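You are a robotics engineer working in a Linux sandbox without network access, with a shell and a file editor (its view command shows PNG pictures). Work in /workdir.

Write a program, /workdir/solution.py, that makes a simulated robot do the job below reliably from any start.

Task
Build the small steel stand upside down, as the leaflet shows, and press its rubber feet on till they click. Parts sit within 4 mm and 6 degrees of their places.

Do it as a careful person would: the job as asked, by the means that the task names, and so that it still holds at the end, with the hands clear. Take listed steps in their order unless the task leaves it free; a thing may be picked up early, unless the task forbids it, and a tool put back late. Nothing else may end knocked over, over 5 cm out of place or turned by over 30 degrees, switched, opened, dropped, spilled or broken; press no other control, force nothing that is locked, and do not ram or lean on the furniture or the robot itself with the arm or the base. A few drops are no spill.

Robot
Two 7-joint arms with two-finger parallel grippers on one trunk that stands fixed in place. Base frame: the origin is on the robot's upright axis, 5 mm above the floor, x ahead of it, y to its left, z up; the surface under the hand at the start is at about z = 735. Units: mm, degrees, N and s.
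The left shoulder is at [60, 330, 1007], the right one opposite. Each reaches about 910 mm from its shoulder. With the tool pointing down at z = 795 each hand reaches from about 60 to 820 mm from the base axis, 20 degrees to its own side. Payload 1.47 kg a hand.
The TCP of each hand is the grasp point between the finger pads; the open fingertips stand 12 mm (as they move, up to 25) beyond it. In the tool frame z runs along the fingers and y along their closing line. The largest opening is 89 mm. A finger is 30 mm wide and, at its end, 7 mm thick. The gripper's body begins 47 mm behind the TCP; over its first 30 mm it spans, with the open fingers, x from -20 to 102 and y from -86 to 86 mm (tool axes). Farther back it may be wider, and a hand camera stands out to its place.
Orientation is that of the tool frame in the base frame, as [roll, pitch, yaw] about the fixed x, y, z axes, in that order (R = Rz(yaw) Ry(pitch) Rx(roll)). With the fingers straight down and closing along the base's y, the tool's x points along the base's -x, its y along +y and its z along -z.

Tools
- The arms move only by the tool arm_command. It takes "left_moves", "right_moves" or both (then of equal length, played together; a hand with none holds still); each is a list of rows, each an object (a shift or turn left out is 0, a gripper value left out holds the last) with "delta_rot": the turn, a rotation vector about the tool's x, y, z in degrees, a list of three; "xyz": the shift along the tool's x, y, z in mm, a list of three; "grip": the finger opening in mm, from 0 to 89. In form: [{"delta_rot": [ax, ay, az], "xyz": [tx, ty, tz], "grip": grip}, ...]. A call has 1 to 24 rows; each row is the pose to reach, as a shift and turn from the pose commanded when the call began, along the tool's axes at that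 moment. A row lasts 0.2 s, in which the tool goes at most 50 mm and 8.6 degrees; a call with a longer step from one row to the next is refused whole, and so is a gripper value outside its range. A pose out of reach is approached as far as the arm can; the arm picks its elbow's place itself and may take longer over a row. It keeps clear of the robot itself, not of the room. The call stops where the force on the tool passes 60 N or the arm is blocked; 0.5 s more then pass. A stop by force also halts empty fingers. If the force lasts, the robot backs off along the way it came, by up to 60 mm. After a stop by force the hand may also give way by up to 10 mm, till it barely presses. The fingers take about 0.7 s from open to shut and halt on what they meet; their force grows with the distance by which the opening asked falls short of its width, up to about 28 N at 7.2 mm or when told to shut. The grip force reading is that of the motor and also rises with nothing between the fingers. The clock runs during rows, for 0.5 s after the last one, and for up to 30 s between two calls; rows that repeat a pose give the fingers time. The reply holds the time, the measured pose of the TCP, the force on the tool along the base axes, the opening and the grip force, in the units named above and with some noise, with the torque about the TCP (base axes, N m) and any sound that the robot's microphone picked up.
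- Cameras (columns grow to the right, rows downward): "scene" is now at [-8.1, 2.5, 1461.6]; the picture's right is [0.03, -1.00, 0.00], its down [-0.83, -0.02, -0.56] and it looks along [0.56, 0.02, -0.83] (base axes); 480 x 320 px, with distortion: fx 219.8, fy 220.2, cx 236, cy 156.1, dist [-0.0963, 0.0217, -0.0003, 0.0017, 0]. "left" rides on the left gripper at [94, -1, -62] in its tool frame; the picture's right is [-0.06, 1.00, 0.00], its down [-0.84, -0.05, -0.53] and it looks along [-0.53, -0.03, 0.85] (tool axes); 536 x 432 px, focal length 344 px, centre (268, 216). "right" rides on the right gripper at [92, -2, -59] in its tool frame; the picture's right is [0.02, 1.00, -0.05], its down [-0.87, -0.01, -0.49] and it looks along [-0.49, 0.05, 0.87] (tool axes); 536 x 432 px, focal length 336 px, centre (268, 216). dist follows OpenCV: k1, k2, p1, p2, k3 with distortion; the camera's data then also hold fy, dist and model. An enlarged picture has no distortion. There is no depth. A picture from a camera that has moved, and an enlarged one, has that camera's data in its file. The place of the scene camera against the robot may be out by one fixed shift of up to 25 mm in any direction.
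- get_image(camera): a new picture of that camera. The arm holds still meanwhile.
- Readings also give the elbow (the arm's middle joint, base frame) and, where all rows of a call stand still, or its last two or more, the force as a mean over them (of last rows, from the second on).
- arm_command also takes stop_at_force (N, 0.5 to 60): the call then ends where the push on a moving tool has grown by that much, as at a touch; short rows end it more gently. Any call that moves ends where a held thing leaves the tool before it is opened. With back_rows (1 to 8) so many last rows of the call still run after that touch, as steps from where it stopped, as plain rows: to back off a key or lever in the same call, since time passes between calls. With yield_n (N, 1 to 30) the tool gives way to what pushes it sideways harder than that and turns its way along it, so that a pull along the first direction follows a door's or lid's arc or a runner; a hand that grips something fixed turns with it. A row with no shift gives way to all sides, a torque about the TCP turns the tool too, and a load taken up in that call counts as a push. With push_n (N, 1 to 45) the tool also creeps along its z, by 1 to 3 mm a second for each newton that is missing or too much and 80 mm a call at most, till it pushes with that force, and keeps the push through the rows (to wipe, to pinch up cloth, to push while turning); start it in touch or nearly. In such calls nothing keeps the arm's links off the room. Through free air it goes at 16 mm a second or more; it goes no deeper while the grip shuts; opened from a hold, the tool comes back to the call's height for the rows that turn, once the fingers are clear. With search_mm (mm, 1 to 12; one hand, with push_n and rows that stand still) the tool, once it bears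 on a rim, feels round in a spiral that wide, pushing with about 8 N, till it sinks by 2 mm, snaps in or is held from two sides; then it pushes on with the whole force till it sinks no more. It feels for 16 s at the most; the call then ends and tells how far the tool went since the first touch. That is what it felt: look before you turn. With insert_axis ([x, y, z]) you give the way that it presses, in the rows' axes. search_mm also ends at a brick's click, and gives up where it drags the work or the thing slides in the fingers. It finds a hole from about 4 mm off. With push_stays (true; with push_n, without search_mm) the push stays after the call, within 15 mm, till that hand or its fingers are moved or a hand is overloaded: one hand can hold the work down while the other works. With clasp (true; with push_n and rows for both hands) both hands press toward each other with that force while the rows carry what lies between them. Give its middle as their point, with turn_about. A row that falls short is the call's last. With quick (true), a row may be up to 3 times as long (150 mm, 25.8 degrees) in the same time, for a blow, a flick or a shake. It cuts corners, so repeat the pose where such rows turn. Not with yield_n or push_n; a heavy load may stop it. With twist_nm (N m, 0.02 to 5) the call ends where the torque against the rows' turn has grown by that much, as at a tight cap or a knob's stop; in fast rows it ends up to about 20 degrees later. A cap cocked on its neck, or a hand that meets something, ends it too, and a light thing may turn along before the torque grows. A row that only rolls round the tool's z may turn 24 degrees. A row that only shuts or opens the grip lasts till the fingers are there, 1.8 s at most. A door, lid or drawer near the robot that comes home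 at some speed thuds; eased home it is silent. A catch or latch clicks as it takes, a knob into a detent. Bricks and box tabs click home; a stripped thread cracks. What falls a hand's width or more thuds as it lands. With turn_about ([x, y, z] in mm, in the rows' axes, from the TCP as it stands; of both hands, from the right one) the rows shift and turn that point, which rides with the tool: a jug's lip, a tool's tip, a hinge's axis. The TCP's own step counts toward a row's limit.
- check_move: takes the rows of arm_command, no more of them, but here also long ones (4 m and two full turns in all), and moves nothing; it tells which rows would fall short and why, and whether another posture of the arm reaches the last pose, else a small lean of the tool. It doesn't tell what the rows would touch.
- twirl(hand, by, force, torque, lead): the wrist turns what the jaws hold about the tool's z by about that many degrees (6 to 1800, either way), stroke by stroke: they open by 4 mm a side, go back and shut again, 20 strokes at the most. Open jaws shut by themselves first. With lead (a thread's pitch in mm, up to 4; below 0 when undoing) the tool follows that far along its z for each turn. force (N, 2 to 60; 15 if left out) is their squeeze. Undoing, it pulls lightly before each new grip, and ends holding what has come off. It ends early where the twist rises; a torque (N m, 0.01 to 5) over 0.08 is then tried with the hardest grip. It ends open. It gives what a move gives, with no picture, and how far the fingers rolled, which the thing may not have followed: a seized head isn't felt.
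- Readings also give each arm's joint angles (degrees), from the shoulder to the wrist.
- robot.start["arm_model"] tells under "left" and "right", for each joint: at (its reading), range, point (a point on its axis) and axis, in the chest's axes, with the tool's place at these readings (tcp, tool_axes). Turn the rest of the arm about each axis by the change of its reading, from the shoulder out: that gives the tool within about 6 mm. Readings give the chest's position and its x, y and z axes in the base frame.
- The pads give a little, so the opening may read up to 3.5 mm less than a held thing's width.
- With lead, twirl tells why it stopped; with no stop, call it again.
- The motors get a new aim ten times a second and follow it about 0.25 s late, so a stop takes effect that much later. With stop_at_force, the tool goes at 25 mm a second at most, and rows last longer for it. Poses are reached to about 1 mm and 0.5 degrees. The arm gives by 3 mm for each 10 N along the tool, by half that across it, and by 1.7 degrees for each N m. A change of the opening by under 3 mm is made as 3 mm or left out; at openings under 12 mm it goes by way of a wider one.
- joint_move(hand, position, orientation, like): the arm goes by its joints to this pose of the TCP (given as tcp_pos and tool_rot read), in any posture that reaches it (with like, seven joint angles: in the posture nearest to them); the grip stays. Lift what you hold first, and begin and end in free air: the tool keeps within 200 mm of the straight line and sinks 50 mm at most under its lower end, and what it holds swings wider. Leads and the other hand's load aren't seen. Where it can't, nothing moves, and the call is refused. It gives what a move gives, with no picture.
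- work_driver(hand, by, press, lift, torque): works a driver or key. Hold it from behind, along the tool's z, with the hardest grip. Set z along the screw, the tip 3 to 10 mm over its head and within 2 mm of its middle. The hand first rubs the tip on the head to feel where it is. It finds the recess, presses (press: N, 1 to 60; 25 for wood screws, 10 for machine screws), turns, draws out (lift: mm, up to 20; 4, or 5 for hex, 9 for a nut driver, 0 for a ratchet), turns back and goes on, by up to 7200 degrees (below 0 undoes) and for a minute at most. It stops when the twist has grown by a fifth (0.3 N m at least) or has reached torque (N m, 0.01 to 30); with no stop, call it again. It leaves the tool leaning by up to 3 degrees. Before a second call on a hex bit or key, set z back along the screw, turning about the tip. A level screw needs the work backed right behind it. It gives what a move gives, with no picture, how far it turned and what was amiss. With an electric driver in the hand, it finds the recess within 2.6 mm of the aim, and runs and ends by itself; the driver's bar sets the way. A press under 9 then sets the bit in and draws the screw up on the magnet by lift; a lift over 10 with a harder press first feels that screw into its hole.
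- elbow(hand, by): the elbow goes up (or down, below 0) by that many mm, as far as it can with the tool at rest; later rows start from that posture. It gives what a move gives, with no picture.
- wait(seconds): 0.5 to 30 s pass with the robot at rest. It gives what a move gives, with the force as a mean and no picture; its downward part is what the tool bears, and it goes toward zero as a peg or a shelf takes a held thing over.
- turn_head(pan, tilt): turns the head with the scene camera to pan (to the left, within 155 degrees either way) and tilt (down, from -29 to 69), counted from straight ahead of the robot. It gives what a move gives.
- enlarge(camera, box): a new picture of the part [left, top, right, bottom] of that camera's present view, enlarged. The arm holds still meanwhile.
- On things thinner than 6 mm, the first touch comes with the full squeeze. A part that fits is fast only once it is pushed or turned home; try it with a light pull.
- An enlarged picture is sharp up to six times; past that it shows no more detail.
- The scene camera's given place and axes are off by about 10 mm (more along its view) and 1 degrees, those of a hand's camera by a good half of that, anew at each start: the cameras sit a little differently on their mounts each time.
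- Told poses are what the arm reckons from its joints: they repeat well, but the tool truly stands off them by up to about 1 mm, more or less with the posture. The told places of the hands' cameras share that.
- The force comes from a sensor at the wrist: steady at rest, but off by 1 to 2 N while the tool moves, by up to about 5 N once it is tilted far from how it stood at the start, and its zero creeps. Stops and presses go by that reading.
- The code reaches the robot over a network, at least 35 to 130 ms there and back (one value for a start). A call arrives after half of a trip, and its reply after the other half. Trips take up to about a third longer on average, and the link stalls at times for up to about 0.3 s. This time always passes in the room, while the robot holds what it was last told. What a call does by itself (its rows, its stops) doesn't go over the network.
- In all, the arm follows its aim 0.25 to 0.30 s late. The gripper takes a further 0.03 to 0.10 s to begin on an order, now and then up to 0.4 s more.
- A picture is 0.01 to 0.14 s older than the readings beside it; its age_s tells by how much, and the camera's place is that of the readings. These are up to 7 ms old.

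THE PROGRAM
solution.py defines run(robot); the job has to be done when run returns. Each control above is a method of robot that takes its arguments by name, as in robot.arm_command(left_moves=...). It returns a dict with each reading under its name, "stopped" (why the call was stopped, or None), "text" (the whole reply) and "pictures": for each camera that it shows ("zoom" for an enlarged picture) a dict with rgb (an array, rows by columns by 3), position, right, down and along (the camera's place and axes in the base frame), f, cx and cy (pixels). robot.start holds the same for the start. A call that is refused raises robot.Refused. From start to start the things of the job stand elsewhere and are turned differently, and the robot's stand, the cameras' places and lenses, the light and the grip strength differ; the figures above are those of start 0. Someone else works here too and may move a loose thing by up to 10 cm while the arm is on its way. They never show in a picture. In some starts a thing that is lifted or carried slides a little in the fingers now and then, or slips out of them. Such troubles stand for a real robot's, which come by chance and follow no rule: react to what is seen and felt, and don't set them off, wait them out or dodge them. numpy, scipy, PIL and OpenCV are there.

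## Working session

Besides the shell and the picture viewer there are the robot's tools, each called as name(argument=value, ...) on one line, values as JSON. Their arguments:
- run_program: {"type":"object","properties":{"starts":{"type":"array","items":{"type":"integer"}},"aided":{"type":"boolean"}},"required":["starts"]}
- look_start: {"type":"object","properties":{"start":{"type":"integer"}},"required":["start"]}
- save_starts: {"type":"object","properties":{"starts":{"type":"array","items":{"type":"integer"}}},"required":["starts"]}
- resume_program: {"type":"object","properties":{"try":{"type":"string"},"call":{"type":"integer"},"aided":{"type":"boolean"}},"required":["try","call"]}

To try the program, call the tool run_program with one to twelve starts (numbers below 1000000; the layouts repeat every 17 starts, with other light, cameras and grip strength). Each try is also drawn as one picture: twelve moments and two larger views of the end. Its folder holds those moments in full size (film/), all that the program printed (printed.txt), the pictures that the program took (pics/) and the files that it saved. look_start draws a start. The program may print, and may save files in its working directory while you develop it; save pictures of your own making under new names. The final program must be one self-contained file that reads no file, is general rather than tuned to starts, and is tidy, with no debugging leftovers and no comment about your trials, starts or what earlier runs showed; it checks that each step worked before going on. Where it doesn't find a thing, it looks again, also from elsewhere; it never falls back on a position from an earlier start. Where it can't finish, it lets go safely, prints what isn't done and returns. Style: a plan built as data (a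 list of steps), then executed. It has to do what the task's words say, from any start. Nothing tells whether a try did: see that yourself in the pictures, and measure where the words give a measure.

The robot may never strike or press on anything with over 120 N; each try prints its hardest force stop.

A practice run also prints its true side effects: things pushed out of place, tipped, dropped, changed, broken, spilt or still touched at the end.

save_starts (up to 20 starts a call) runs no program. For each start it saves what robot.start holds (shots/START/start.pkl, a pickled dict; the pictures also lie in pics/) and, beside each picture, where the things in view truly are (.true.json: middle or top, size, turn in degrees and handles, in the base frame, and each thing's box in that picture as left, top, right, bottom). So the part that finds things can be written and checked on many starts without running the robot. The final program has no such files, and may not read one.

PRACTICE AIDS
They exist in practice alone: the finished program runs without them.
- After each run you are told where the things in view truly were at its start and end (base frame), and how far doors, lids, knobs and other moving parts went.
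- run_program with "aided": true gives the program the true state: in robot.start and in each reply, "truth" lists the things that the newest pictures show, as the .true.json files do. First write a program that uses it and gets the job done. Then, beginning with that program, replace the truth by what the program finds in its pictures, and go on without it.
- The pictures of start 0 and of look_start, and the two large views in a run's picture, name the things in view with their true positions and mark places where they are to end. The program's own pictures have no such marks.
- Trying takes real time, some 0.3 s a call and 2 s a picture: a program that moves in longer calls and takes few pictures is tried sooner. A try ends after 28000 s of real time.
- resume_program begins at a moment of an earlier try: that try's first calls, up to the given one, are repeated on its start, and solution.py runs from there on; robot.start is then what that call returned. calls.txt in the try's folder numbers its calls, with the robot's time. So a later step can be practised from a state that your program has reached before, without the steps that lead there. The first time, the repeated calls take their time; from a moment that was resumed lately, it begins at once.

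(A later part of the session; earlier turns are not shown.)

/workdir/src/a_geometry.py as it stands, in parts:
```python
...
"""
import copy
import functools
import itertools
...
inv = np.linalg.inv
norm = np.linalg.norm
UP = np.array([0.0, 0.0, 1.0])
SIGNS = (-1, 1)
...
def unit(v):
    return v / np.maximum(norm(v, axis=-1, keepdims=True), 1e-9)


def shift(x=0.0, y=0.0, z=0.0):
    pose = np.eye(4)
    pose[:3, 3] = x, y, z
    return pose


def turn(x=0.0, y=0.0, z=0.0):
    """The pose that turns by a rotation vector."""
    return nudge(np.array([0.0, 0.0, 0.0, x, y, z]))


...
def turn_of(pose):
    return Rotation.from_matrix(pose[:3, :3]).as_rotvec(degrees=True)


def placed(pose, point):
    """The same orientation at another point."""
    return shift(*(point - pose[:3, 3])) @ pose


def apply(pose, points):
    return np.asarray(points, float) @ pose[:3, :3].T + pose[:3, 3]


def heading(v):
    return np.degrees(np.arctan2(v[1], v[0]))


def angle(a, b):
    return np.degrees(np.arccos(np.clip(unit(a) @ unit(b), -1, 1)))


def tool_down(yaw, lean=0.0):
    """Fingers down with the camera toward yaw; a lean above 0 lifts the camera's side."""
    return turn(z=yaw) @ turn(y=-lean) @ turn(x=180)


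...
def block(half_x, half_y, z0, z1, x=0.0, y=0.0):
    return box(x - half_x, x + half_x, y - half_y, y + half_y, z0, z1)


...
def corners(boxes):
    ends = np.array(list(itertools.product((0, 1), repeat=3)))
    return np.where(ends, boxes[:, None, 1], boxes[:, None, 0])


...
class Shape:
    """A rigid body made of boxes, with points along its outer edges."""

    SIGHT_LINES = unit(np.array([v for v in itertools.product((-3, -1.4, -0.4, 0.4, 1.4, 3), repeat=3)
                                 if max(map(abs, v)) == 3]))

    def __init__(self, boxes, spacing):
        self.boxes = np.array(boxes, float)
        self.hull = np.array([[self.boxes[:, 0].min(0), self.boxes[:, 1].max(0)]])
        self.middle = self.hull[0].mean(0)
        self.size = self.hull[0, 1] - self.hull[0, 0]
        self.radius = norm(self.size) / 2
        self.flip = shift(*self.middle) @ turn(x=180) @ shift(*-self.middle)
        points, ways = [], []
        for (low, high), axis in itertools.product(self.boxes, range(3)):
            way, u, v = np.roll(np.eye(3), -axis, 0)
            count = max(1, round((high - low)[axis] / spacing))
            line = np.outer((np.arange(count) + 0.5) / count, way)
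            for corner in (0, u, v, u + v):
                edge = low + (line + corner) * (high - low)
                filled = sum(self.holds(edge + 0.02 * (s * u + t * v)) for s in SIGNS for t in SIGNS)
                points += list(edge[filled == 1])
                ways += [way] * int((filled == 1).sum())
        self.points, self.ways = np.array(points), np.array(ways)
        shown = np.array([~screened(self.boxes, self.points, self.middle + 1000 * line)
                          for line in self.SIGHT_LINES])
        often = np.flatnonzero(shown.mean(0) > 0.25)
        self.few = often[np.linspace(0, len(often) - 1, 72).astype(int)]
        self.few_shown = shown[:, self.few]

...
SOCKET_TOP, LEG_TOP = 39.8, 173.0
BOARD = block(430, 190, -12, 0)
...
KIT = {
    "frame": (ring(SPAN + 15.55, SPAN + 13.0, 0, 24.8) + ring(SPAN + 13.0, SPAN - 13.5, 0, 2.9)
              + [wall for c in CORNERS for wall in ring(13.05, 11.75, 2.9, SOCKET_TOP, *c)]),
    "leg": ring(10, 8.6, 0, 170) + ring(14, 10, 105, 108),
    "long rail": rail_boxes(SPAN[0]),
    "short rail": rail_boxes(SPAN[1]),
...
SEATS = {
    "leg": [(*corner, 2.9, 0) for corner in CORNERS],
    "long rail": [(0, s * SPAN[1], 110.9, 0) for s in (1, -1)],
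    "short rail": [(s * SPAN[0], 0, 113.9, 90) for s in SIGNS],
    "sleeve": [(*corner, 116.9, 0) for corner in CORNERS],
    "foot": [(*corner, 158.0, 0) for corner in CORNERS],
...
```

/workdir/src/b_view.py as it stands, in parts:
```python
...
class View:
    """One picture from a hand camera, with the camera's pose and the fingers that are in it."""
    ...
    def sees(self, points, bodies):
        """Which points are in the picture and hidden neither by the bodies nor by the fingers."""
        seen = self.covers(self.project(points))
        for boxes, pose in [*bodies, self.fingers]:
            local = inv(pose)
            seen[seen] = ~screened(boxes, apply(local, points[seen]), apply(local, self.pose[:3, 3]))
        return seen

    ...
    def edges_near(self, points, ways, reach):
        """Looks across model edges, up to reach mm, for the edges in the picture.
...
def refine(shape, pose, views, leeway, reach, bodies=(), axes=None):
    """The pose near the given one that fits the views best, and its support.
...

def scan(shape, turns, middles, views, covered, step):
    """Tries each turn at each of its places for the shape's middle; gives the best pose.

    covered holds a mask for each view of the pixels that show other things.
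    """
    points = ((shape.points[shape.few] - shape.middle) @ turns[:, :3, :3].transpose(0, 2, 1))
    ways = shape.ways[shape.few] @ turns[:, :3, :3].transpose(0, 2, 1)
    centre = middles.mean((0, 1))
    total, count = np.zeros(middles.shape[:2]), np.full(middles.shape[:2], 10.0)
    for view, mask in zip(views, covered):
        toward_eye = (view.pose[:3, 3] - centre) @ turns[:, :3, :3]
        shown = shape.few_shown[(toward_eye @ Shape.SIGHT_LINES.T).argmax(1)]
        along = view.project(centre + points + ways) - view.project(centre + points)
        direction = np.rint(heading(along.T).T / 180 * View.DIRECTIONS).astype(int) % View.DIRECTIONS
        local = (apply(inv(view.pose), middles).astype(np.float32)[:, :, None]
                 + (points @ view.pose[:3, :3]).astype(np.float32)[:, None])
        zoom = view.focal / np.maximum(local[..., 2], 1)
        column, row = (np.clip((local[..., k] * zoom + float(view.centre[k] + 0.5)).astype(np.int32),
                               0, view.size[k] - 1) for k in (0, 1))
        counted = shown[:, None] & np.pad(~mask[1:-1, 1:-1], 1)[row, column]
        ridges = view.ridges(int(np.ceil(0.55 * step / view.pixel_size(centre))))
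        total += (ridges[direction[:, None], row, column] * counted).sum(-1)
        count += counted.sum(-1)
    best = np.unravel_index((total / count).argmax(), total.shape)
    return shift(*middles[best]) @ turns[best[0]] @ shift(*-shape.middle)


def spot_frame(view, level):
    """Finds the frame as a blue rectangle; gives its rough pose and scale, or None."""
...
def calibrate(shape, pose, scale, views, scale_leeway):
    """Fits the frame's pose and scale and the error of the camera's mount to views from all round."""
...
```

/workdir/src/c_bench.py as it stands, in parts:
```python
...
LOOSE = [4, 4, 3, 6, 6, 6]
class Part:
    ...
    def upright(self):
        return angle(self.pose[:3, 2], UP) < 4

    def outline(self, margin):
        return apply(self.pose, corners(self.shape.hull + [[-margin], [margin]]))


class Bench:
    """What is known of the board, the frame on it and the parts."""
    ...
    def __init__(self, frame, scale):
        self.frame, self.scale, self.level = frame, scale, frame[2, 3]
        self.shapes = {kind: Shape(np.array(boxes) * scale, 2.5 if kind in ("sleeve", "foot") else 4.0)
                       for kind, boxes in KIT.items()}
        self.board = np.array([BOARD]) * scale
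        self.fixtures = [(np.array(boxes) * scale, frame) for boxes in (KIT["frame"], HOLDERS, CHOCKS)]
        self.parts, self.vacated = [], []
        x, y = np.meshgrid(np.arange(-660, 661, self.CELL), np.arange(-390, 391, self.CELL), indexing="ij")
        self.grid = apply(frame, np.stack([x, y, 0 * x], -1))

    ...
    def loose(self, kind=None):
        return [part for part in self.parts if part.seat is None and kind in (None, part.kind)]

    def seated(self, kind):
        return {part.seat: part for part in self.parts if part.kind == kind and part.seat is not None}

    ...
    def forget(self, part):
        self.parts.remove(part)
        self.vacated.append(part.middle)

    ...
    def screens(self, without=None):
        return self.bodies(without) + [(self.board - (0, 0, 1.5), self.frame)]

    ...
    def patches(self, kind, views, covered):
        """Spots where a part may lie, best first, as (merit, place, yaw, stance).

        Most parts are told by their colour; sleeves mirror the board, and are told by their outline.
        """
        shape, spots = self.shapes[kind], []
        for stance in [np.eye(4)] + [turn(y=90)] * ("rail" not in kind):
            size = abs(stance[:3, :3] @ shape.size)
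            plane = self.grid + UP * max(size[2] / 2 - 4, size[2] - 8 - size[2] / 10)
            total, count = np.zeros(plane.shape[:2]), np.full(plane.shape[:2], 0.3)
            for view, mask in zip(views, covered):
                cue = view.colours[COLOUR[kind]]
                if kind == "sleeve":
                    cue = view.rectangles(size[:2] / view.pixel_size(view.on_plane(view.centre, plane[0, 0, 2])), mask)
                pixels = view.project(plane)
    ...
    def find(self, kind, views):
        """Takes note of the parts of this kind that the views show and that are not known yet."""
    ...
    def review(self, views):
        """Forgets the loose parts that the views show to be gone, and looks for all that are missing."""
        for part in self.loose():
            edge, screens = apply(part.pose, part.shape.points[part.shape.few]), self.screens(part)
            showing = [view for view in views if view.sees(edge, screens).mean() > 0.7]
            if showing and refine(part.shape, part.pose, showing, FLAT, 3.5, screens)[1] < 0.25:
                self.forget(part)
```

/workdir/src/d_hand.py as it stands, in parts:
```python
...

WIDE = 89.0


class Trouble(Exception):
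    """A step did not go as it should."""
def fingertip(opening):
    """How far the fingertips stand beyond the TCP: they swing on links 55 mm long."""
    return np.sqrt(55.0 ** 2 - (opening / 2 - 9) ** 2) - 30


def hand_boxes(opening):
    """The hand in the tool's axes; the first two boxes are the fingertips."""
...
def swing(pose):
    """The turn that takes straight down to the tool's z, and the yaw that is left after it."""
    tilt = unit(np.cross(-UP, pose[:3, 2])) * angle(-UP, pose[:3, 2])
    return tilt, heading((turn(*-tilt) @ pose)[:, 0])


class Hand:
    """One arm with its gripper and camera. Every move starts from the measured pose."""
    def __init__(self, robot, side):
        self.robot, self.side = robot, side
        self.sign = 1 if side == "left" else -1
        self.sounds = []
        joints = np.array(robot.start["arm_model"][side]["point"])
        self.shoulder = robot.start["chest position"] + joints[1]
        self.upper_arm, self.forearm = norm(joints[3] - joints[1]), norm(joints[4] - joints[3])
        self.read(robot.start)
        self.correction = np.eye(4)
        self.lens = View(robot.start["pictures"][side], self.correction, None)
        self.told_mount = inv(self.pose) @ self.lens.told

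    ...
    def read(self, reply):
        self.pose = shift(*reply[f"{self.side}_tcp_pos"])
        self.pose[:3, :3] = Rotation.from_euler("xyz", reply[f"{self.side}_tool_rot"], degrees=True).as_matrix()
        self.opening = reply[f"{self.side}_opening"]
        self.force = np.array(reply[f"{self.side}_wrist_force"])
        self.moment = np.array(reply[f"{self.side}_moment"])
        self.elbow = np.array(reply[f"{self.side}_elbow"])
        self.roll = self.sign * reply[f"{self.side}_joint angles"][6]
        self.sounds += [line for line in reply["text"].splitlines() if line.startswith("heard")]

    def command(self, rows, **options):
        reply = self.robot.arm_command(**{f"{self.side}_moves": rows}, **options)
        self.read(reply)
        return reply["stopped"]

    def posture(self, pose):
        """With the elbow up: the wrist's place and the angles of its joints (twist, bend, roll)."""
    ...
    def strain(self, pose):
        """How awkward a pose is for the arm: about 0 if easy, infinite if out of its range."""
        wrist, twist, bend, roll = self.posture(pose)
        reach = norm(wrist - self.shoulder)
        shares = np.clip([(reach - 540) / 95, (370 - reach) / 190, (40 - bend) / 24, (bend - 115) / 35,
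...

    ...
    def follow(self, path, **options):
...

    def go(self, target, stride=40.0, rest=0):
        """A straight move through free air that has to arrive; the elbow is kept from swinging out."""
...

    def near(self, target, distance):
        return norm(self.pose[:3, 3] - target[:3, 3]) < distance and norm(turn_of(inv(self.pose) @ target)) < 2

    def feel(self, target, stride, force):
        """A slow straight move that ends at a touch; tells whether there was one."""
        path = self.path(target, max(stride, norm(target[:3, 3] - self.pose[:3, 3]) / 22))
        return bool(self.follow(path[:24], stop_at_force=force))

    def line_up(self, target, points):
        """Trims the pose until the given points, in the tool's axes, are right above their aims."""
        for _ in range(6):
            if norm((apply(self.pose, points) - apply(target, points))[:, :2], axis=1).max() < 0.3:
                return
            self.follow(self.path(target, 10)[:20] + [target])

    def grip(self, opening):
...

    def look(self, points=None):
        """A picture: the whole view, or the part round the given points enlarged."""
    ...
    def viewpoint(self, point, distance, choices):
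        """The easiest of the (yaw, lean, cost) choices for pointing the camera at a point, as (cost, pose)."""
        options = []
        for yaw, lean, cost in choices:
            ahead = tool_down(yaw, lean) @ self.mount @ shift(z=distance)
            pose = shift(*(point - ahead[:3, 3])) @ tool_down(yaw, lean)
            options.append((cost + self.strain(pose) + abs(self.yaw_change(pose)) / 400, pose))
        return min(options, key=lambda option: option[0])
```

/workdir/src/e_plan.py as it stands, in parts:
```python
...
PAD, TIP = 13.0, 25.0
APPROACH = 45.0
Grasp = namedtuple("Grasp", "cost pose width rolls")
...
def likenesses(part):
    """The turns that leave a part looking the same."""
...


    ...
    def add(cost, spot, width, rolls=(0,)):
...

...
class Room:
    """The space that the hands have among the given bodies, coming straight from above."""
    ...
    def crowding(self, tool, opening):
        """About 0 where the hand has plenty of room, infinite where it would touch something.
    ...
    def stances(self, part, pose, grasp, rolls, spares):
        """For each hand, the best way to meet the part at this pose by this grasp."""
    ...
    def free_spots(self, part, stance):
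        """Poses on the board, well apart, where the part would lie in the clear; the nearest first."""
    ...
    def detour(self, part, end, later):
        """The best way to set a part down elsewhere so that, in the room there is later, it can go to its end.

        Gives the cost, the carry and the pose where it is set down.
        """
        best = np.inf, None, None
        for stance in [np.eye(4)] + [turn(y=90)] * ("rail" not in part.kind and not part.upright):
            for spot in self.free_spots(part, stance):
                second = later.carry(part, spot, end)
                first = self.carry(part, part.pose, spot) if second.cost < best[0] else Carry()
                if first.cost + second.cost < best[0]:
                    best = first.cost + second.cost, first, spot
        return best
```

```bash
cd /workdir && python3 - <<'E'
s=open('src/d_hand.py').read()
s=s.replace("WIDE = 89.0\n","WIDE = 89.0\nTABLE = 735.0\n")
s=s.replace("""        self.sounds = []
""","""        self.sounds = []
        self.ceiling = TABLE + LEG_TOP + 70
        self.load, self.within = None, None
""")
s=s.replace("""        self.moment = np.array(reply[f"{self.side}_moment"])
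""","")
s=s.replace("""if line.startswith("heard")]
""","""if line.startswith("heard")]
        if self.load:
            self.load.pose = self.pose @ self.within

    def hold(self, part, within):
        self.load, self.within = part, within
        part.pose = self.pose @ within
""")
a=s.index("    def go("); b=s.index("    def near(")
s=s[:a]+'''    def go(self, target, stride=40.0, high=False):
        """A straight move through free air that has to arrive; the elbow is kept from swinging out."""
        arrivals = 0
        for _ in range(30):
            if self.sign * (self.elbow - self.shoulder)[1] > 185:
                self.read(self.robot.elbow(hand=self.side, by=120))
            path = [self.lifted(pose) if high else pose for pose in self.path(target, stride)]
            folded = any(norm(self.posture(pose)[0] - self.shoulder) < 350 for pose in path)
            rows = 3 if folded and high else 23
            arrivals += len(path) <= rows
            stopped = self.follow((path + [target])[:rows + 1])
            if stopped:
                raise Trouble(f"the {self.side} arm {stopped}")
            if arrivals and self.near(target, 4):
                return
            if arrivals > 2:
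                break
        raise Trouble(f"the {self.side} arm fell short of its aim")

    def lifted(self, pose):
        """The pose raised until the hand and its load pass over everything on the board."""
        lowest = apply(pose, corners(hand_boxes(30)))[..., 2].min()
        if self.load:
            lowest = min(lowest, apply(pose @ self.within, corners(self.load.shape.hull))[..., 2].min())
        return shift(z=max(self.ceiling - lowest, 0)) @ pose

    def above(self, pose):
        """The pose lifted, and tipped outward or inward if the arm needs that to get there."""
        pivot = apply(pose @ self.within, self.load.shape.middle) if self.load else pose[:3, 3]
        hinge = unit(np.cross(pivot - self.shoulder, UP))
        poses = {tip: self.lifted(shift(*pivot) @ turn(*hinge * tip) @ shift(*-pivot) @ pose)
                 for tip in (0, 6, -6, 12, -12, 20, -20, 30, -30)}
        return poses[min(poses, key=lambda tip: self.strain(poses[tip]) + abs(tip) / 8)]

    def rise(self):
        if not self.near(self.lifted(self.pose), 5):
            self.go(self.above(self.pose))

    def travel(self, target):
        """Goes up, and then across to above the target."""
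        self.rise()
        self.go(self.above(target), high=True)

'''+s[b:]
a=s.index("    def feel("); b=s.index("    def line_up(")
s=s[:a]+'''    def feel(self, target, stride, force):
        """A slow straight move that ends at a touch; tells whether there was one."""
        path = self.path(target, max(stride, norm(target[:3, 3] - self.pose[:3, 3]) / 21))
        return bool(self.follow((path + [target])[:24], stop_at_force=force))

'''+s[b:]
s=s.replace("""            pose = shift(*(point - ahead[:3, 3])) @ tool_down(yaw, lean)
""","""            pose = self.lifted(shift(*(point - ahead[:3, 3])) @ tool_down(yaw, lean))
""")
s+='''
    def peek(self, point, side):
        """A pose, turned as the tool is now, from which the camera sees a point past one side of the load."""
        camera = self.pose @ self.mount
        ray = min((camera[:3, :3] @ unit(np.array([0.36 * side, down, 1])) for down in (-0.3, 0.05)),
                  key=lambda ray: ray[2])
        height = (self.lifted(shift(z=-300) @ self.pose) @ self.mount)[2, 3]
        return shift(*(point + ray * (height - point[2]) / ray[2] - camera[:3, 3])) @ self.pose
'''
open('src/d_hand.py','w').write(s)
s=open('src/c_bench.py').read()
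s=s.replace('''"""Forgets the loose parts that the views show to be gone, and looks for all that are missing."""''','''"""Forgets the loose parts that the views show to be gone."""''')
open('src/c_bench.py','w').write(s)
E
cat > src/f_job.py <<'E'


# ---------------------------------------------------------------------------- the job

IN_FINGERS = [4, 1.5, 4, 0.5, 6, 0.5]
STANDING = [2, 2, 1, 0.7, 0.7, 3]
CLEAR_FIT = 0.4


class Job:
    """The steps of the job. One hand works at a time while the other waits at its own side."""

    def __init__(self, robot):
        self.hands = [Hand(robot, side) for side in ("right", "left")]
        self.hand = self.hands[1]
        self.bench = None
        self.clicked = set()

    def park(self):
        self.hand.travel(shift(*(self.hand.shoulder + (330, 70 * self.hand.sign, 90))) @ tool_down(0))

    def use(self, hand):
        if hand is not self.hand:
            self.park()
            self.hand = hand
        return hand

    def change_cost(self, hand):
        return 0.6 * (hand is not self.hand)

    def room(self, part, more=()):
        return Room(self.bench, [*self.bench.bodies(part), *more], self.hands)

    # Looking

    def find_frame(self):
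        """Finds the frame, and uses it to measure the kit's scale and how each camera sits on its hand."""
        hand, level = self.use(self.hands[0]), TABLE - BOARD[0][2]
        for x, y in (500, -50), (450, -220), (450, 120), (650, -50), (330, -50):
            choices = [(yaw, lean, (30 - lean) / 15) for yaw in range(0, 360, 20) for lean in (30, 15, 0)]
            hand.travel(hand.viewpoint(np.array([x, y, level]), 470, choices)[1])
            found = spot_frame(hand.look(), level)
            if found:
                break
        else:
            raise Trouble("the frame is nowhere to be seen")
        (frame, scale), shape = found, Shape(KIT["frame"], 4.0)
        for hand in self.hands:
            middle, views = frame[:3, 3] + 15 * UP, []
            ahead = heading(middle - self.use(hand).shoulder)
            for around, lean, distance in (125, 0, 350), (60, 30, 450), (0, 15, 310), (-65, -10, 370), (-130, 15, 400):
                choices = [(ahead - hand.sign * around * share, lean + more, abs(more) / 15 + 3 * (1 - share))
                           for share in (1, 0.85, 0.7, 0.5, 0.3) for more in range(-30, 31, 5)]
                hand.travel(hand.viewpoint(middle, distance, choices)[1])
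                views.append(hand.look(apply(frame, corners(shape.hull) * scale * 1.12)))
            frame, scale, hand.correction, support = calibrate(shape, frame, scale, views, 0.04)
            if support < 0.5:
                raise Trouble("the pictures of the frame do not agree")
        self.bench = Bench(frame, scale)
        for hand in self.hands:
            hand.ceiling = self.bench.level + LEG_TOP * scale + 45

    def look_at(self, point, distance=400, yaws=range(0, 360, 20), leans=(30, 15, 0)):
        """Points whichever camera is handier at a point, from above unless told otherwise."""
        choices = [(yaw, lean, abs(lean - leans[0]) / 15) for yaw in yaws for lean in leans]
        options = {hand: hand.viewpoint(point, distance, choices) for hand in self.hands}
        hand = min(options, key=lambda hand: options[hand][0] + self.change_cost(hand))
        if np.isfinite(options[hand][0]):
            self.use(hand).travel(options[hand][1])
        return self.hand

    def find_parts(self, kinds):
        """Looks for the missing parts of these kinds: where a part was last lost, then ever more widely."""
        bench = self.bench
        sweeps = [[apply(bench.frame, (x * self.hand.sign, y, 0))
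                   for k, x in enumerate(columns) for y in (rows[::-1] if k % 2 else rows)]
                  for columns, rows in ((range(-400, 401, 160), (-80, 100)), (range(-480, 481, 160), (-150, 10, 150)))]
        if bench.vacated:
            lost = np.array([*bench.vacated[-1][:2], bench.level])
            sweeps.insert(0, [lost + apply(turn(z=yaw), (70, 0, 0)) for yaw in (60, 180, 300)])
        for sweep in sweeps:
            if set(kinds) & set(bench.missing()):
                views = [self.look_at(point).look() for point in sweep]
                bench.review(views)
                for kind in bench.missing():
                    bench.find(kind, views)

    def sight(self, part, views, leeway, axes=None):
        """Corrects a part's pose by the views; tells whether they show it there."""
        pose, support = best_fit(part.shape, part.pose, views, leeway, 5, self.bench.screens(part), axes)
        if support > CLEAR_FIT:
            part.pose = pose
        return support > CLEAR_FIT

    def inspect(self, part):
        """A close look at a loose part and at what lies round it: is it still there, and which way up?"""
        bench = self.bench
        hand = self.look_at(part.middle, 300)
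        missing = bench.missing()
        bench.review([hand.look()])
        if bench.missing() != missing or part not in bench.parts:
            self.find_parts(set(bench.missing()) - set(missing))
            raise Trouble("a part was not where it had been")
        views = [hand.look(part.outline(10))]
        if not part.upright:
            for end in (0, 180):
                yaws = heading(part.pose[:, 2]) + end + np.arange(-45, 46, 15)
                views.append(self.look_at(part.middle, 340, yaws, (-5, 10)).look(part.outline(10)))
        if not self.sight(part, views, LOOSE):
            bench.forget(part)
            raise Trouble(f"the {part.kind} was not where it seemed to be")
        part.pose = max(part.pose, part.pose @ part.shape.flip,
                        key=lambda pose: evidence(part.shape, pose, views, bench.screens(part)))
        if part.upright:
            part.pose = levelled(part.pose, part.middle)

    def check_load(self):
        """Measures how the held part sits in the fingers; gives the picture."""
        hand, part = self.hand, self.hand.load
        view = hand.look(part.outline(16))
        if not self.sight(part, [view], IN_FINGERS, hand.pose @ shift(z=PAD)):
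            raise Trouble(f"the {part.kind} is not seen in the fingers")
        hand.hold(part, inv(hand.pose) @ part.pose)
        return view

    # Handling

    def pick(self, part, carry):
        hand, stance = self.use(carry.hand), carry.pick
        part.pose = part.pose @ stance.likeness
        near = part.pose @ stance.tool @ shift(z=-APPROACH)
        hand.travel(near)
        hand.grip(stance.opening)
        hand.go(hand.lifted(near) if hand.near(hand.lifted(near), 99) and False else near)
        if not self.sight(part, [hand.look(part.outline(10))], [3, 3, 0.5, 0.01, 0.01, 3]):
            self.bench.forget(part)
            raise Trouble(f"the {part.kind} was no longer there")
        if hand.feel(part.pose @ stance.tool, 5, 6):
            raise Trouble(f"the fingers met something on their way to the {part.kind}")
        hand.grip(0)
        if abs(hand.opening - carry.grasp.width) > 4 or hand.opening < 0.4 * carry.grasp.width:
            raise Trouble(f"the fingers did not close on the {part.kind}")
        hand.hold(part, inv(carry.grasp.pose))
        if hand.feel(shift(z=35) @ hand.pose, 5, 15):
            raise Trouble(f"the {part.kind} did not come up freely")

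    def let_go(self, opening):
        hand = self.hand
        hand.load = None
        hand.grip(opening)
        hand.go(hand.pose @ shift(z=-APPROACH), 12)

    def set_down(self, spot, stance):
        hand = self.hand
        hand.travel(spot @ stance.likeness @ inv(hand.within))
        with contextlib.suppress(Trouble):
            self.check_load()
        tool = spot @ stance.likeness @ inv(hand.within)
        hand.go(shift(z=30) @ tool)
        hand.feel(shift(z=-4) @ tool, 3, 4)
        self.let_go(stance.opening)

    def move_aside(self, part, carry, spot):
        self.pick(part, carry)
        self.set_down(spot, carry.place)

    def pairs(self, kind):
        """Shares the free seats among the loose parts so that the arm that is near a part can reach its seat."""
        bench = self.bench
        parts, free = bench.loose(kind), [n for n in range(len(SEATS[kind])) if n not in bench.seated(kind)]
        costs = np.zeros((len(parts), len(free)))
        for (i, part), (j, number) in itertools.product(enumerate(parts), enumerate(free)):
            shoulder = min((hand.shoulder for hand in self.hands), key=lambda point: norm(point - part.middle))
            seat = bench.seat(kind, number)[:3, 3]
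            costs[i, j] = norm(seat - shoulder) ** 2 + 0.2 * norm(seat - part.middle) ** 2
        return [(parts[i], free[j]) for i, j in zip(*linear_sum_assignment(costs))]

    def make_room(self):
        """Moves aside the parts that the growing stand would put out of the hands' reach."""
        bench, stand = self.bench, []
        for kind, seats in SEATS.items():
            for part, number in self.pairs(kind) if stand else ():
                seat = bench.seat(kind, number)
                now, later = (self.room(part, more).carry(part, part.pose, seat).cost for more in ((), stand))
                if later > max(now + 1.5, 3.5):
                    self.inspect(part)
                    cost, carry, spot = self.room(part).detour(part, seat, self.room(part, stand))
                    if cost < later:
                        self.move_aside(part, carry, spot)
            stand += [(bench.shapes[kind].boxes, bench.seat(kind, number)) for number in range(len(seats))]

    def fit(self, kind, count):
        """Brings the number of fitted parts of this kind up to count, taking the easiest part first."""
        bench = self.bench

        def direct(part, number):
            return self.room(part).carry(part, part.pose, bench.seat(kind, number))

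        for detours in range(4):
            if len(bench.seated(kind)) >= count:
                return
            self.find_parts([kind] * (not bench.loose(kind)))
            options = [(direct(*pair), *pair) for pair in self.pairs(kind)]
            if not options:
                raise Trouble(f"no loose {kind} is to be found")
            _, part, number = min(options, key=lambda option: option[0].cost + self.change_cost(option[0].hand))
            self.inspect(part)
            carry, room = direct(part, number), self.room(part)
            if carry.cost > 3 + 2 * detours:
                cost, first, spot = room.detour(part, bench.seat(kind, number), room)
                if cost < carry.cost + 1:
                    self.move_aside(part, first, spot)
                    continue
            if not carry.hand:
                raise Trouble(f"there is no way to grasp the {kind}")
            self.pick(part, carry)
            self.insert(part, number, carry.place)
        if len(bench.seated(kind)) < count:
            raise Trouble(f"the {kind} could not be laid ready")

    def find_mouths(self, seat, holes, views):
        """The poses of the sockets' mouths or legs' tops that go with the held part's holes."""
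        bench = self.bench
        if self.hand.load.kind == "leg":
            mouth = placed(bench.frame, np.array([*seat[:2, 3], bench.level + SOCKET_TOP * bench.scale]))
            bodies = [part.body for part in bench.parts]
            frame, support = best_fit(bench.shapes["frame"], bench.frame, views, [2, 2, 1, 0.1, 0.1, 0.3], 3.5,
                                      bodies, mouth)
            if support < CLEAR_FIT:
                raise Trouble("the socket is not to be seen")
            return [frame @ inv(bench.frame) @ mouth]
        mouths = []
        for hole in apply(seat, holes):
            leg = min(bench.seated("leg").values(), key=lambda leg: norm(leg.middle - hole))
            top = shift(z=leg.shape.size[2])
            pose, support = best_fit(bench.leg_end, leg.pose, views, STANDING, 3.5, bench.screens(leg), leg.pose @ top)
            if support < CLEAR_FIT:
                raise Trouble("the end of a leg is not to be seen")
            leg.pose = pose
            mouths.append(pose @ top)
        return mouths

    def insert(self, part, number, stance):
        """Takes the held part to its seat, threads it in or on, lets go and sees that it sits."""
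        hand, bench = self.hand, self.bench
        seat = bench.seat(part.kind, number) @ stance.likeness
        reach = (part.shape.size[0] - part.shape.size[1]) / 2
        holes = np.array([(x, 0, 0) for x in ((reach, -reach) if reach else (0,))])
        hand.travel(seat @ inv(hand.within))
        views = []
        if part.kind == "leg":
            views.append(hand.look())
        for hole, side in itertools.product(apply(seat, holes), SIGNS * (part.kind != "leg")):
            top = np.array([*hole[:2], bench.level + LEG_TOP * bench.scale])
            hand.go(hand.above(hand.peek(top, side, seat @ inv(hand.within))), high=True)
            views.append(hand.look(top + corners(np.array([block(20, 20, -20, 5)]))))
        self.check_load()
        mouths = self.find_mouths(seat, holes, views)
        if not np.isfinite(hand.strain(seat @ inv(hand.within))
                           + self.room(part).crowding(seat @ inv(hand.within), round(hand.opening))):
            raise Trouble(f"the {part.kind} has slid too far in the fingers")
        for offset in (0, 0), (0, 0), (1.5, 0), (-1.5, 0), (0, 1.5), (0, -1.5):
            hand.go(shift(z=8) @ entries(seat, holes, mouths)[0] @ inv(hand.within), 15)
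            close = self.check_load()
            mouths = self.find_mouths(seat, holes, [*views, close])
            if self.thread([entry @ shift(*offset) for entry in entries(seat, holes, mouths)], holes):
                break
        else:
            raise Trouble(f"the {part.kind} would not go on")
        end = entries(seat, holes, mouths)[-1]
        end = placed(end, np.array([*np.mean(mouths, 0)[:2, 3], seat[2, 3]]))
        hand.sounds.clear()
        if not hand.feel(shift(z=5) @ end @ inv(hand.within), 5, 10):
            hand.line_up(shift(z=4) @ end @ inv(hand.within), apply(hand.within, holes))
            hand.feel(shift(z=-1.5) @ end @ inv(hand.within), 2, 6)
        if part.pose[2, 3] - seat[2, 3] > (9 if part.kind == "foot" else 3.5):
            raise Trouble(f"the {part.kind} stuck above its seat")
        self.let_go(stance.opening)
        if not self.sight(part, [hand.look(part.outline(10))], [2, 2, 2, 1, 1, 3]):
            bench.forget(part)
            raise Trouble(f"the {part.kind} is not seen in its seat")
        if not sits(part, seat, 9 if part.kind == "foot" else 4):
            raise Trouble(f"the {part.kind} does not sit in its seat")
        part.seat = number
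        if part.kind == "foot" and hand.heard_click():
            self.clicked.add(number)

    def thread(self, entries, holes):
        """Lowers the held part's holes past the mouths, one after the other; tells whether it went."""
        hand, part = self.hand, self.hand.load
        for entry in entries:
            tool = entry @ inv(hand.within)
            hand.line_up(shift(z=3.5) @ tool, apply(hand.within, holes))
            free = hand.force[2]
            if hand.feel(shift(z=-5) @ tool, 2, 5) or hand.force[2] - free > 2:
                break
        else:
            self.check_load()
            if apply(part.pose, holes)[:, 2].max() < entries[-1][2, 3] - 2:
                return True
        hand.go(shift(z=12) @ hand.pose, 5)
        return False

    def press(self, number):
        """Presses a foot home with the shut fingertips, a little harder each time, until it clicks."""
        if number in self.clicked:
            return
        foot = self.bench.seated("foot")[number]
        top, room = apply(foot.pose, (0, 0, foot.shape.size[2])), self.room(foot)
        options = []
        for hand, yaw, lean in itertools.product(self.hands, range(0, 360, 30), (0, -8, 8, -16, 16)):
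            tool = shift(*top) @ tool_down(yaw, lean) @ shift(x=15 * np.sign(lean), z=-fingertip(0))
            cost = hand.strain(tool) + room.crowding(tool, 0) + abs(lean) / 6 + self.change_cost(hand) / 2
            options.append((cost, hand, tool))
        _, hand, tool = min(options, key=lambda option: option[0])
        self.use(hand).travel(tool)
        hand.grip(0)
        hand.go(shift(z=8) @ tool, 15)
        hand.sounds.clear()
        free = hand.force[2]
        if not hand.feel(shift(z=-10) @ tool, 3, 6):
            raise Trouble("the fingertips did not meet the foot")
        for _ in range(14):
            lacking = 51 - (hand.force[2] - free)
            if hand.heard_click() or lacking < 2:
                break
            if hand.follow(hand.path(shift(z=hand.pose[2, 3] - tool[2, 3] - min(3.0, lacking / 6)) @ tool, 2)):
                break
        hand.command([{"xyz": (hand.pose[2, :3] * up).tolist()} for up in range(8, 49, 8)])
        if not hand.heard_click():
            raise Trouble("a foot did not click")
        self.clicked.add(number)

    def recover(self):
        """Frees the hand after a mishap: what it still holds is set down, what it has lost is looked for."""
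        hand, part = self.hand, self.hand.load
        hand.command([{}] * 3)
        if part and hand.opening < 1:
            hand.load = None
            self.bench.forget(part)
        if hand.load:
            hand.feel(shift(z=min(hand.lifted(hand.pose)[2, 3] - hand.pose[2, 3], 70)) @ hand.pose, 5, 20)
            room, grasp = self.room(part), Grasp(0, inv(hand.within), hand.opening, (0,))
            options = [(spot, room.stances(part, spot, grasp, (0,), (14, 8))[hand])
                       for stance in stances_of(part.kind) for spot in room.free_spots(part, stance)]
            spot, stance = min(options, key=lambda option: option[1].cost - 3 * option[0][2, 2])
            if not np.isfinite(stance.cost):
                raise Trouble(f"there is no place to set the {part.kind} down")
            self.set_down(spot, stance)
        elif hand.squeezing:
            hand.grip(hand.opening + 12)
        hand.rise()

    def withdraw(self):
        self.park()


def entries(seat, holes, mouths):
    """For each hole, the part's pose as that hole reaches its mouth; a rail goes on one end first."""
    if len(holes) == 1:
        yaw = (heading(mouths[0][:, 0]) - heading(seat[:, 0]) + 45) % 90 - 45
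        return [placed(turn(z=yaw) @ seat, mouths[0][:3, 3])]
    first, second = (mouth[:3, 3] for mouth in mouths)
    level = turn(z=heading(first - second))
    dip = turn(y=np.degrees(8.5 / norm(first - second)))
    return [shift(*first) @ level @ dip @ shift(*-holes[0]), shift(*second) @ level @ shift(*-holes[1])]


def sits(part, seat, distance):
    """Whether a part is within that distance, and 6 degrees, of a seat."""
    off = norm(part.middle - apply(seat, part.shape.middle))
    return off < distance and min(norm(turn_of(inv(seat @ each) @ part.pose)) for each in likenesses(part)) < 6


TRIES = 7
PLAN = [
    ("find the frame", Job.find_frame),
    ("find the parts", Job.find_parts, list(SEATS)),
    ("make room for the stand", Job.make_room),
    *[(f"fit {kind} {n + 1}", Job.fit, kind, n + 1) for kind, seats in SEATS.items() for n in range(len(seats))],
    *[(f"press foot {n + 1} till it clicks", Job.press, n) for n in range(len(SEATS["foot"]))],
    ("take the hands away", Job.withdraw),
]


def run(robot):
    job = Job(robot)
    for done, (name, step, *arguments) in enumerate(PLAN):
        for _ in range(TRIES):
            try:
                step(job, *arguments)
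                break
            except (Trouble, robot.Refused) as trouble:
                print(f"{name}: {trouble}")
                with contextlib.suppress(Trouble, robot.Refused):
                    job.recover()
        else:
            print("Not done:", "; ".join(name for name, *_ in PLAN[done:]))
            return
    print("The stand is built and its feet are pressed on.")
E
python3 - <<'E'
import re
s=open('src/f_job.py').read()
s=s.replace("hand.go(hand.lifted(near) if hand.near(hand.lifted(near), 99) and False else near)","hand.go(near)")
open('src/f_job.py','w').write(s)
s=open('src/a_geometry.py').read()
s=s.replace("import copy\n","import contextlib\nimport copy\n")
s=s.replace("""def tool_down(""",'''def levelled(pose, pivot):
    """The pose turned about a point until its z is upright."""
    righting = unit(np.cross(pose[:3, 2], UP)) * angle(pose[:3, 2], UP)
    return shift(*pivot) @ turn(*righting) @ shift(*-pivot) @ pose


def tool_down(''')
s=s.replace("def __init__(self, boxes, spacing):","def __init__(self, boxes, spacing, above=-np.inf):").replace('''with points along its outer edges."""''','''with points along its outer edges (those above a given height)."""''')
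s=s.replace("""                points += list(edge[filled == 1])
                ways += [way] * int((filled == 1).sum())
""","""                edge = edge[(filled == 1) & (edge[:, 2] > above)]
                points += list(edge)
                ways += [way] * len(edge)
""")
s+='''

def stances_of(kind):
    """How a part can rest: as it sits in the stand or, unless it is flat, on its side."""
    return [np.eye(4)] if "rail" in kind else [np.eye(4), turn(y=90)]
'''
open('src/a_geometry.py','w').write(s)
s=open('src/b_view.py').read()
s=s.replace("def scan(",'''def evidence(shape, pose, views, bodies):
    """Edge points that the views bear out, less half of those that they should show and don't."""
    total = 0.0
    for view in views:
        fitted = refine(shape, pose, [view], [0.5] * 6, 1.8, bodies)[0]
        points, ways = apply(fitted, shape.points), shape.ways @ fitted[:3, :3].T
        seen = view.sees(points, [(shape.boxes, fitted), *bodies])
        if seen.any():
            total += 1.5 * view.edges_near(points[seen], ways[seen], 0.6)[2].sum() - 0.5 * seen.sum()
    return total


def scan(''')
open('src/b_view.py','w').write(s)
s=open('src/c_bench.py').read()
s=s.replace('''[np.eye(4)] + [turn(y=90)] * ("rail" not in kind):''',"stances_of(kind):")
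s=s.replace("        self.board = np","""        self.leg_end = Shape(self.shapes["leg"].boxes, 1.5, above=self.shapes["leg"].size[2] - 12)
        self.board = np""")
open('src/c_bench.py','w').write(s)
s=open('src/e_plan.py').read()
s=s.replace('''[np.eye(4)] + [turn(y=90)] * ("rail" not in part.kind and not part.upright):''',"stances_of(part.kind)[:1 if part.upright else 2]:")
open('src/e_plan.py','w').write(s)
s=open('src/d_hand.py').read()
a=s.index("    def peek(")
s=s[:a]+'''    def peek(self, point, side, tool):
        """A pose, turned as the given one, from which the camera sees a point past one side of the load."""
        tool = self.lifted(tool)
        camera = tool @ self.mount
        ray = min((camera[:3, :3] @ unit(np.array([0.36 * side, down, 1])) for down in (-0.3, 0.05)),
                  key=lambda ray: ray[2])
        return shift(*(point + ray * (camera[2, 3] - point[2]) / ray[2] - camera[:3, 3])) @ tool
'''
s=s.replace("""        self.force = np""","""        self.squeezing = reply[f"{self.side}_grasp_force"] > 8 or self.opening < 5
        self.force = np""")
s=s.replace("    def hold(self",'''    def heard_click(self):
        return any("snap" in sound or "click" in sound for sound in self.sounds)

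    def hold(self''')
open('src/d_hand.py','w').write(s)
E
cat > dev/hook.py <<'E'

# ---- dev hooks
import pickle, time, traceback, builtins
np.set_printoptions(precision=2, suppress=True, linewidth=200)
LOG=[]; TAG=['']; TRACE=open('trace.txt','w'); FITS=[]; CALLS=[0]; JOB=[]; T0=time.time(); TROUBLES=[0]
def trace(*a): builtins.print(*a,file=TRACE,flush=True)
def print(*a):
    trace('!!',*a); builtins.print(' '.join(map(str,a))[:130]); TROUBLES[0]+=1
    if TROUBLES[0]>MAXTROUBLE: raise SystemError('too many troubles')
def pp(T): return f"{T[:3,3].round(1)} z{T[:3,2].round(3)} yaw {heading(T[:,0]):.1f}"
_vinit=View.__init__
def _v(self,picture,correction,fingers):
    _vinit(self,picture,correction,fingers); self.n=len(LOG); CALLS[0]+=fingers is not None
    LOG.append(dict(picture=dict(picture,rgb=None),correction=correction,fingers=fingers,tag=TAG[-1])); trace('    pic',self.n,'f',picture['f'])
View.__init__=_v
_read=Hand.read
def _r(self,reply):
    _read(self,reply); w,tw,b,r=self.posture(self.pose); CALLS[0]+=reply['t']>0
    trace(f"    {self.side[0]} #{CALLS[0]} t={reply['t']}",self.pose[:3,3],'tilt',swing(self.pose)[0][:2].round(1),'yaw',round(swing(self.pose)[1],1),'q',np.round(reply[self.side+'_joint angles']).astype(int),f'd{norm(w-self.shoulder):.0f} ey{self.elbow[1]:.0f}','F',self.force,'o',self.opening,[l[:90] for l in reply['text'].splitlines() if not l.startswith(('left','right','chest','head','t:','stops so','hardest'))] or '')
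Hand.read=_r
def wrap(cls,name,show=lambda *a:'',after=None):
    f=getattr(cls,name)
    def g(self,*a,**k):
        TAG.append(name); trace('>',name,show(self,*a),f'(real {time.time()-T0:.0f})')
        try: out=f(self,*a,**k)
        except Trouble as e: trace('< trouble',name,e); raise
        finally: TAG.pop()
        if after: trace('<',name,after(self,out,*a))
        return out
    setattr(cls,name,g)
    for i,s in enumerate(PLAN):
        if s[1] is f: PLAN[i]=(s[0],g,*s[2:])
def sc(c): return f"cost {c.cost:.1f} {c.hand.side} w{c.grasp.width:.0f} lean {heading([-c.grasp.pose[2,2],c.grasp.pose[0,2]]):.0f} {c.grasp.pose[:3,3].round()} open {c.pick.opening}/{c.place.opening}"
wrap(Job,'__init__',after=lambda j,o,*a:JOB.append(j))
wrap(Job,'find_frame',after=lambda j,o:f"{pp(j.bench.frame)} s {j.bench.scale:.4f} "+' '.join(f"{h.correction[:3,3]}{turn_of(h.correction)}" for h in j.hands))
wrap(Job,'fit',lambda j,*a:a)
wrap(Job,'make_room');wrap(Job,'recover');wrap(Job,'press',lambda j,n:n);wrap(Job,'set_down',lambda j,s,*a:pp(s))
wrap(Job,'inspect',lambda j,p:f"{p.kind} {p.middle}",lambda j,o,p:f"{p.middle} {pp(p.pose)}")
wrap(Job,'pick',lambda j,p,c:f"{p.kind} {sc(c)}")
wrap(Job,'insert',lambda j,p,n,s:f"{p.kind} {n}",lambda j,o,p,n,s:f"{p.kind} {n} off {p.middle-apply(j.bench.seat(p.kind,n),p.shape.middle)} tilt {angle(p.pose[:3,2],UP):.1f}")
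wrap(Job,'thread',after=lambda j,o,*a:f"{j.hand.load.kind} {o}")
wrap(Job,'find_mouths',after=lambda j,o,seat,holes,v:' '.join(f"{m[:3,3]-h}" for m,h in zip(o,apply(seat,holes))))
wrap(Hand,'line_up',after=lambda h,o,t,p:(apply(h.pose,p)-apply(t,p)).round(2).tolist())
wrap(Hand,'feel',after=lambda h,o,t,*a:f"{o} {h.pose[:3,3]-t[:3,3]} {turn_of(h.pose@inv(t))}")
wrap(Bench,'find',lambda b,k,v:(FITS.append(dict(find=k,views=[x.n for x in v],parts=[(p.kind,p.pose,p.seat) for p in b.parts])),k,len(FITS)-1)[1:],lambda b,o,k,v:' '.join(f"{p.middle.round()}t{angle(p.pose[:3,2],UP):.0f}" for p in b.loose(k)))
wrap(Bench,'forget',lambda b,p:f"{p.kind} {p.middle}")
_bf=best_fit
def best_fit(shape,pose,views,leeway,reach,bodies=(),axes=None):
    out=_bf(shape,pose,views,leeway,reach,bodies,axes);A=shift(*apply(pose,shape.middle)) if axes is None else axes;d=inv(A)@out[0]@inv(pose)@A
    kind=([k for k,s in JOB[0].bench.shapes.items() if s is shape]+['leg_end'])[0]
    FITS.append(dict(kind=kind,pose=pose,views=[v.n for v in views],leeway=leeway,reach=reach,bodies=bodies,axes=axes,out=out,tag=TAG[-1]))
    trace(f'  FIT {len(FITS)-1} {TAG[-1]} {kind} sup {out[1]:.2f} d',d[:3,3],turn_of(d),'pics',FITS[-1]['views']);return out
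_run=run
def run(robot):
    try: _run(robot)
    except SystemError: pass
    except Exception: trace(traceback.format_exc()); builtins.print(traceback.format_exc()[-400:])
    finally:
        b=JOB[0].bench;pickle.dump(dict(log=LOG,fits=FITS,F=b and b.frame,s=b and b.scale),open('log.pkl','wb'))
E
cat > mk.sh <<'E'
#!/bin/sh
# ./mk.sh N : dev build that stops after N troubles; ./mk.sh : clean build
cd /workdir
if [ -n "$1" ]; then (cat src/[a-y]_*.py dev/hook.py; echo "MAXTROUBLE=$1") > solution.py; else cat src/[a-y]_*.py > solution.py; fi
python3 -m py_compile solution.py && (python3 -m pyflakes solution.py 2>/dev/null | head)
E
chmod +x mk.sh; ./mk.sh 3
```

```text
(no output)
```

run_program(starts=[17])

```text
start 17: the program ran to its end; ended at 477 s after 358 calls; force stops 1, the hardest at 85 N; side effects: none; picture: runs/012_start17/film.png
truly, at the start (base frame, mm): stand leg middle [476.0, 253.0, 827.0], turned 97.0 degrees; square sleeve middle [620.0, 58.0, 766.0], turned 97.0 degrees; stand leg middle [544.0, -341.0, 827.0], turned 97.0 degrees; square sleeve middle [636.0, -199.0, 766.0], turned -162.0 degrees; stand leg middle [620.0, -332.0, 827.0], turned 97.0 degrees; square sleeve middle [361.0, -294.0, 766.0], turned 81.0 degrees; stand leg middle [551.0, 261.0, 827.0], turned 97.0 degrees; square sleeve middle [267.0, 248.0, 766.0], turned -166.0 degrees; long rail middle [429.0, 120.0, 753.0], turned 14.0 degrees; long rail middle [441.0, 178.0, 753.0], turned -165.0 degrees; short rail middle [504.0, -247.0, 753.0], turned 32.0 degrees; short rail middle [301.0, -140.0, 753.0], turned -84.0 degrees; rubber foot middle [431.0, 309.0, 756.0], turned 108.0 degrees; rubber foot middle [599.0, -381.0, 756.0], turned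 -70.0 degrees; rubber foot middle [367.0, 278.0, 756.0], turned -152.0 degrees; stand frame middle [463.0, -49.0, 765.0], turned -83.0 degrees
truly, at the end (base frame, mm): stand leg middle [374.0, 47.0, 830.0], turned 7.0 degrees; square sleeve middle [620.0, 58.0, 766.0], turned 97.0 degrees; stand leg middle [398.0, -164.0, 830.0], turned 97.0 degrees; square sleeve middle [636.0, -199.0, 766.0], turned -162.0 degrees; stand leg middle [552.0, -147.0, 830.0], turned 97.0 degrees; square sleeve middle [361.0, -294.0, 766.0], turned 81.0 degrees; stand leg middle [528.0, 65.0, 830.0], turned 6.0 degrees; square sleeve middle [267.0, 248.0, 766.0], turned -166.0 degrees; long rail middle [427.0, 131.0, 753.0], turned 14.0 degrees; long rail middle [386.0, -58.0, 858.0], turned -84.0 degrees; short rail middle [504.0, -247.0, 753.0], turned 32.0 degrees; short rail middle [301.0, -140.0, 753.0], turned -84.0 degrees; rubber foot middle [431.0, 309.0, 756.0], turned 108.0 degrees; rubber foot middle [335.0, -396.0, 756.0], turned 90.0 degrees; rubber foot middle [599.0, -381.0, 756.0], turned -70.0 degrees; rubber foot middle [367.0, 278.0, 756.0], turned -152.0 degrees
fit leg 2: there is no way to grasp the leg
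fit long rail 1: the long rail did not come up freely
fit long rail 1: the long rail is not seen in its seat
fit long rail 1: the right arm stopped in row 3 (left hand): the force on the tool passed its limit at 85 N (the readings are from
```

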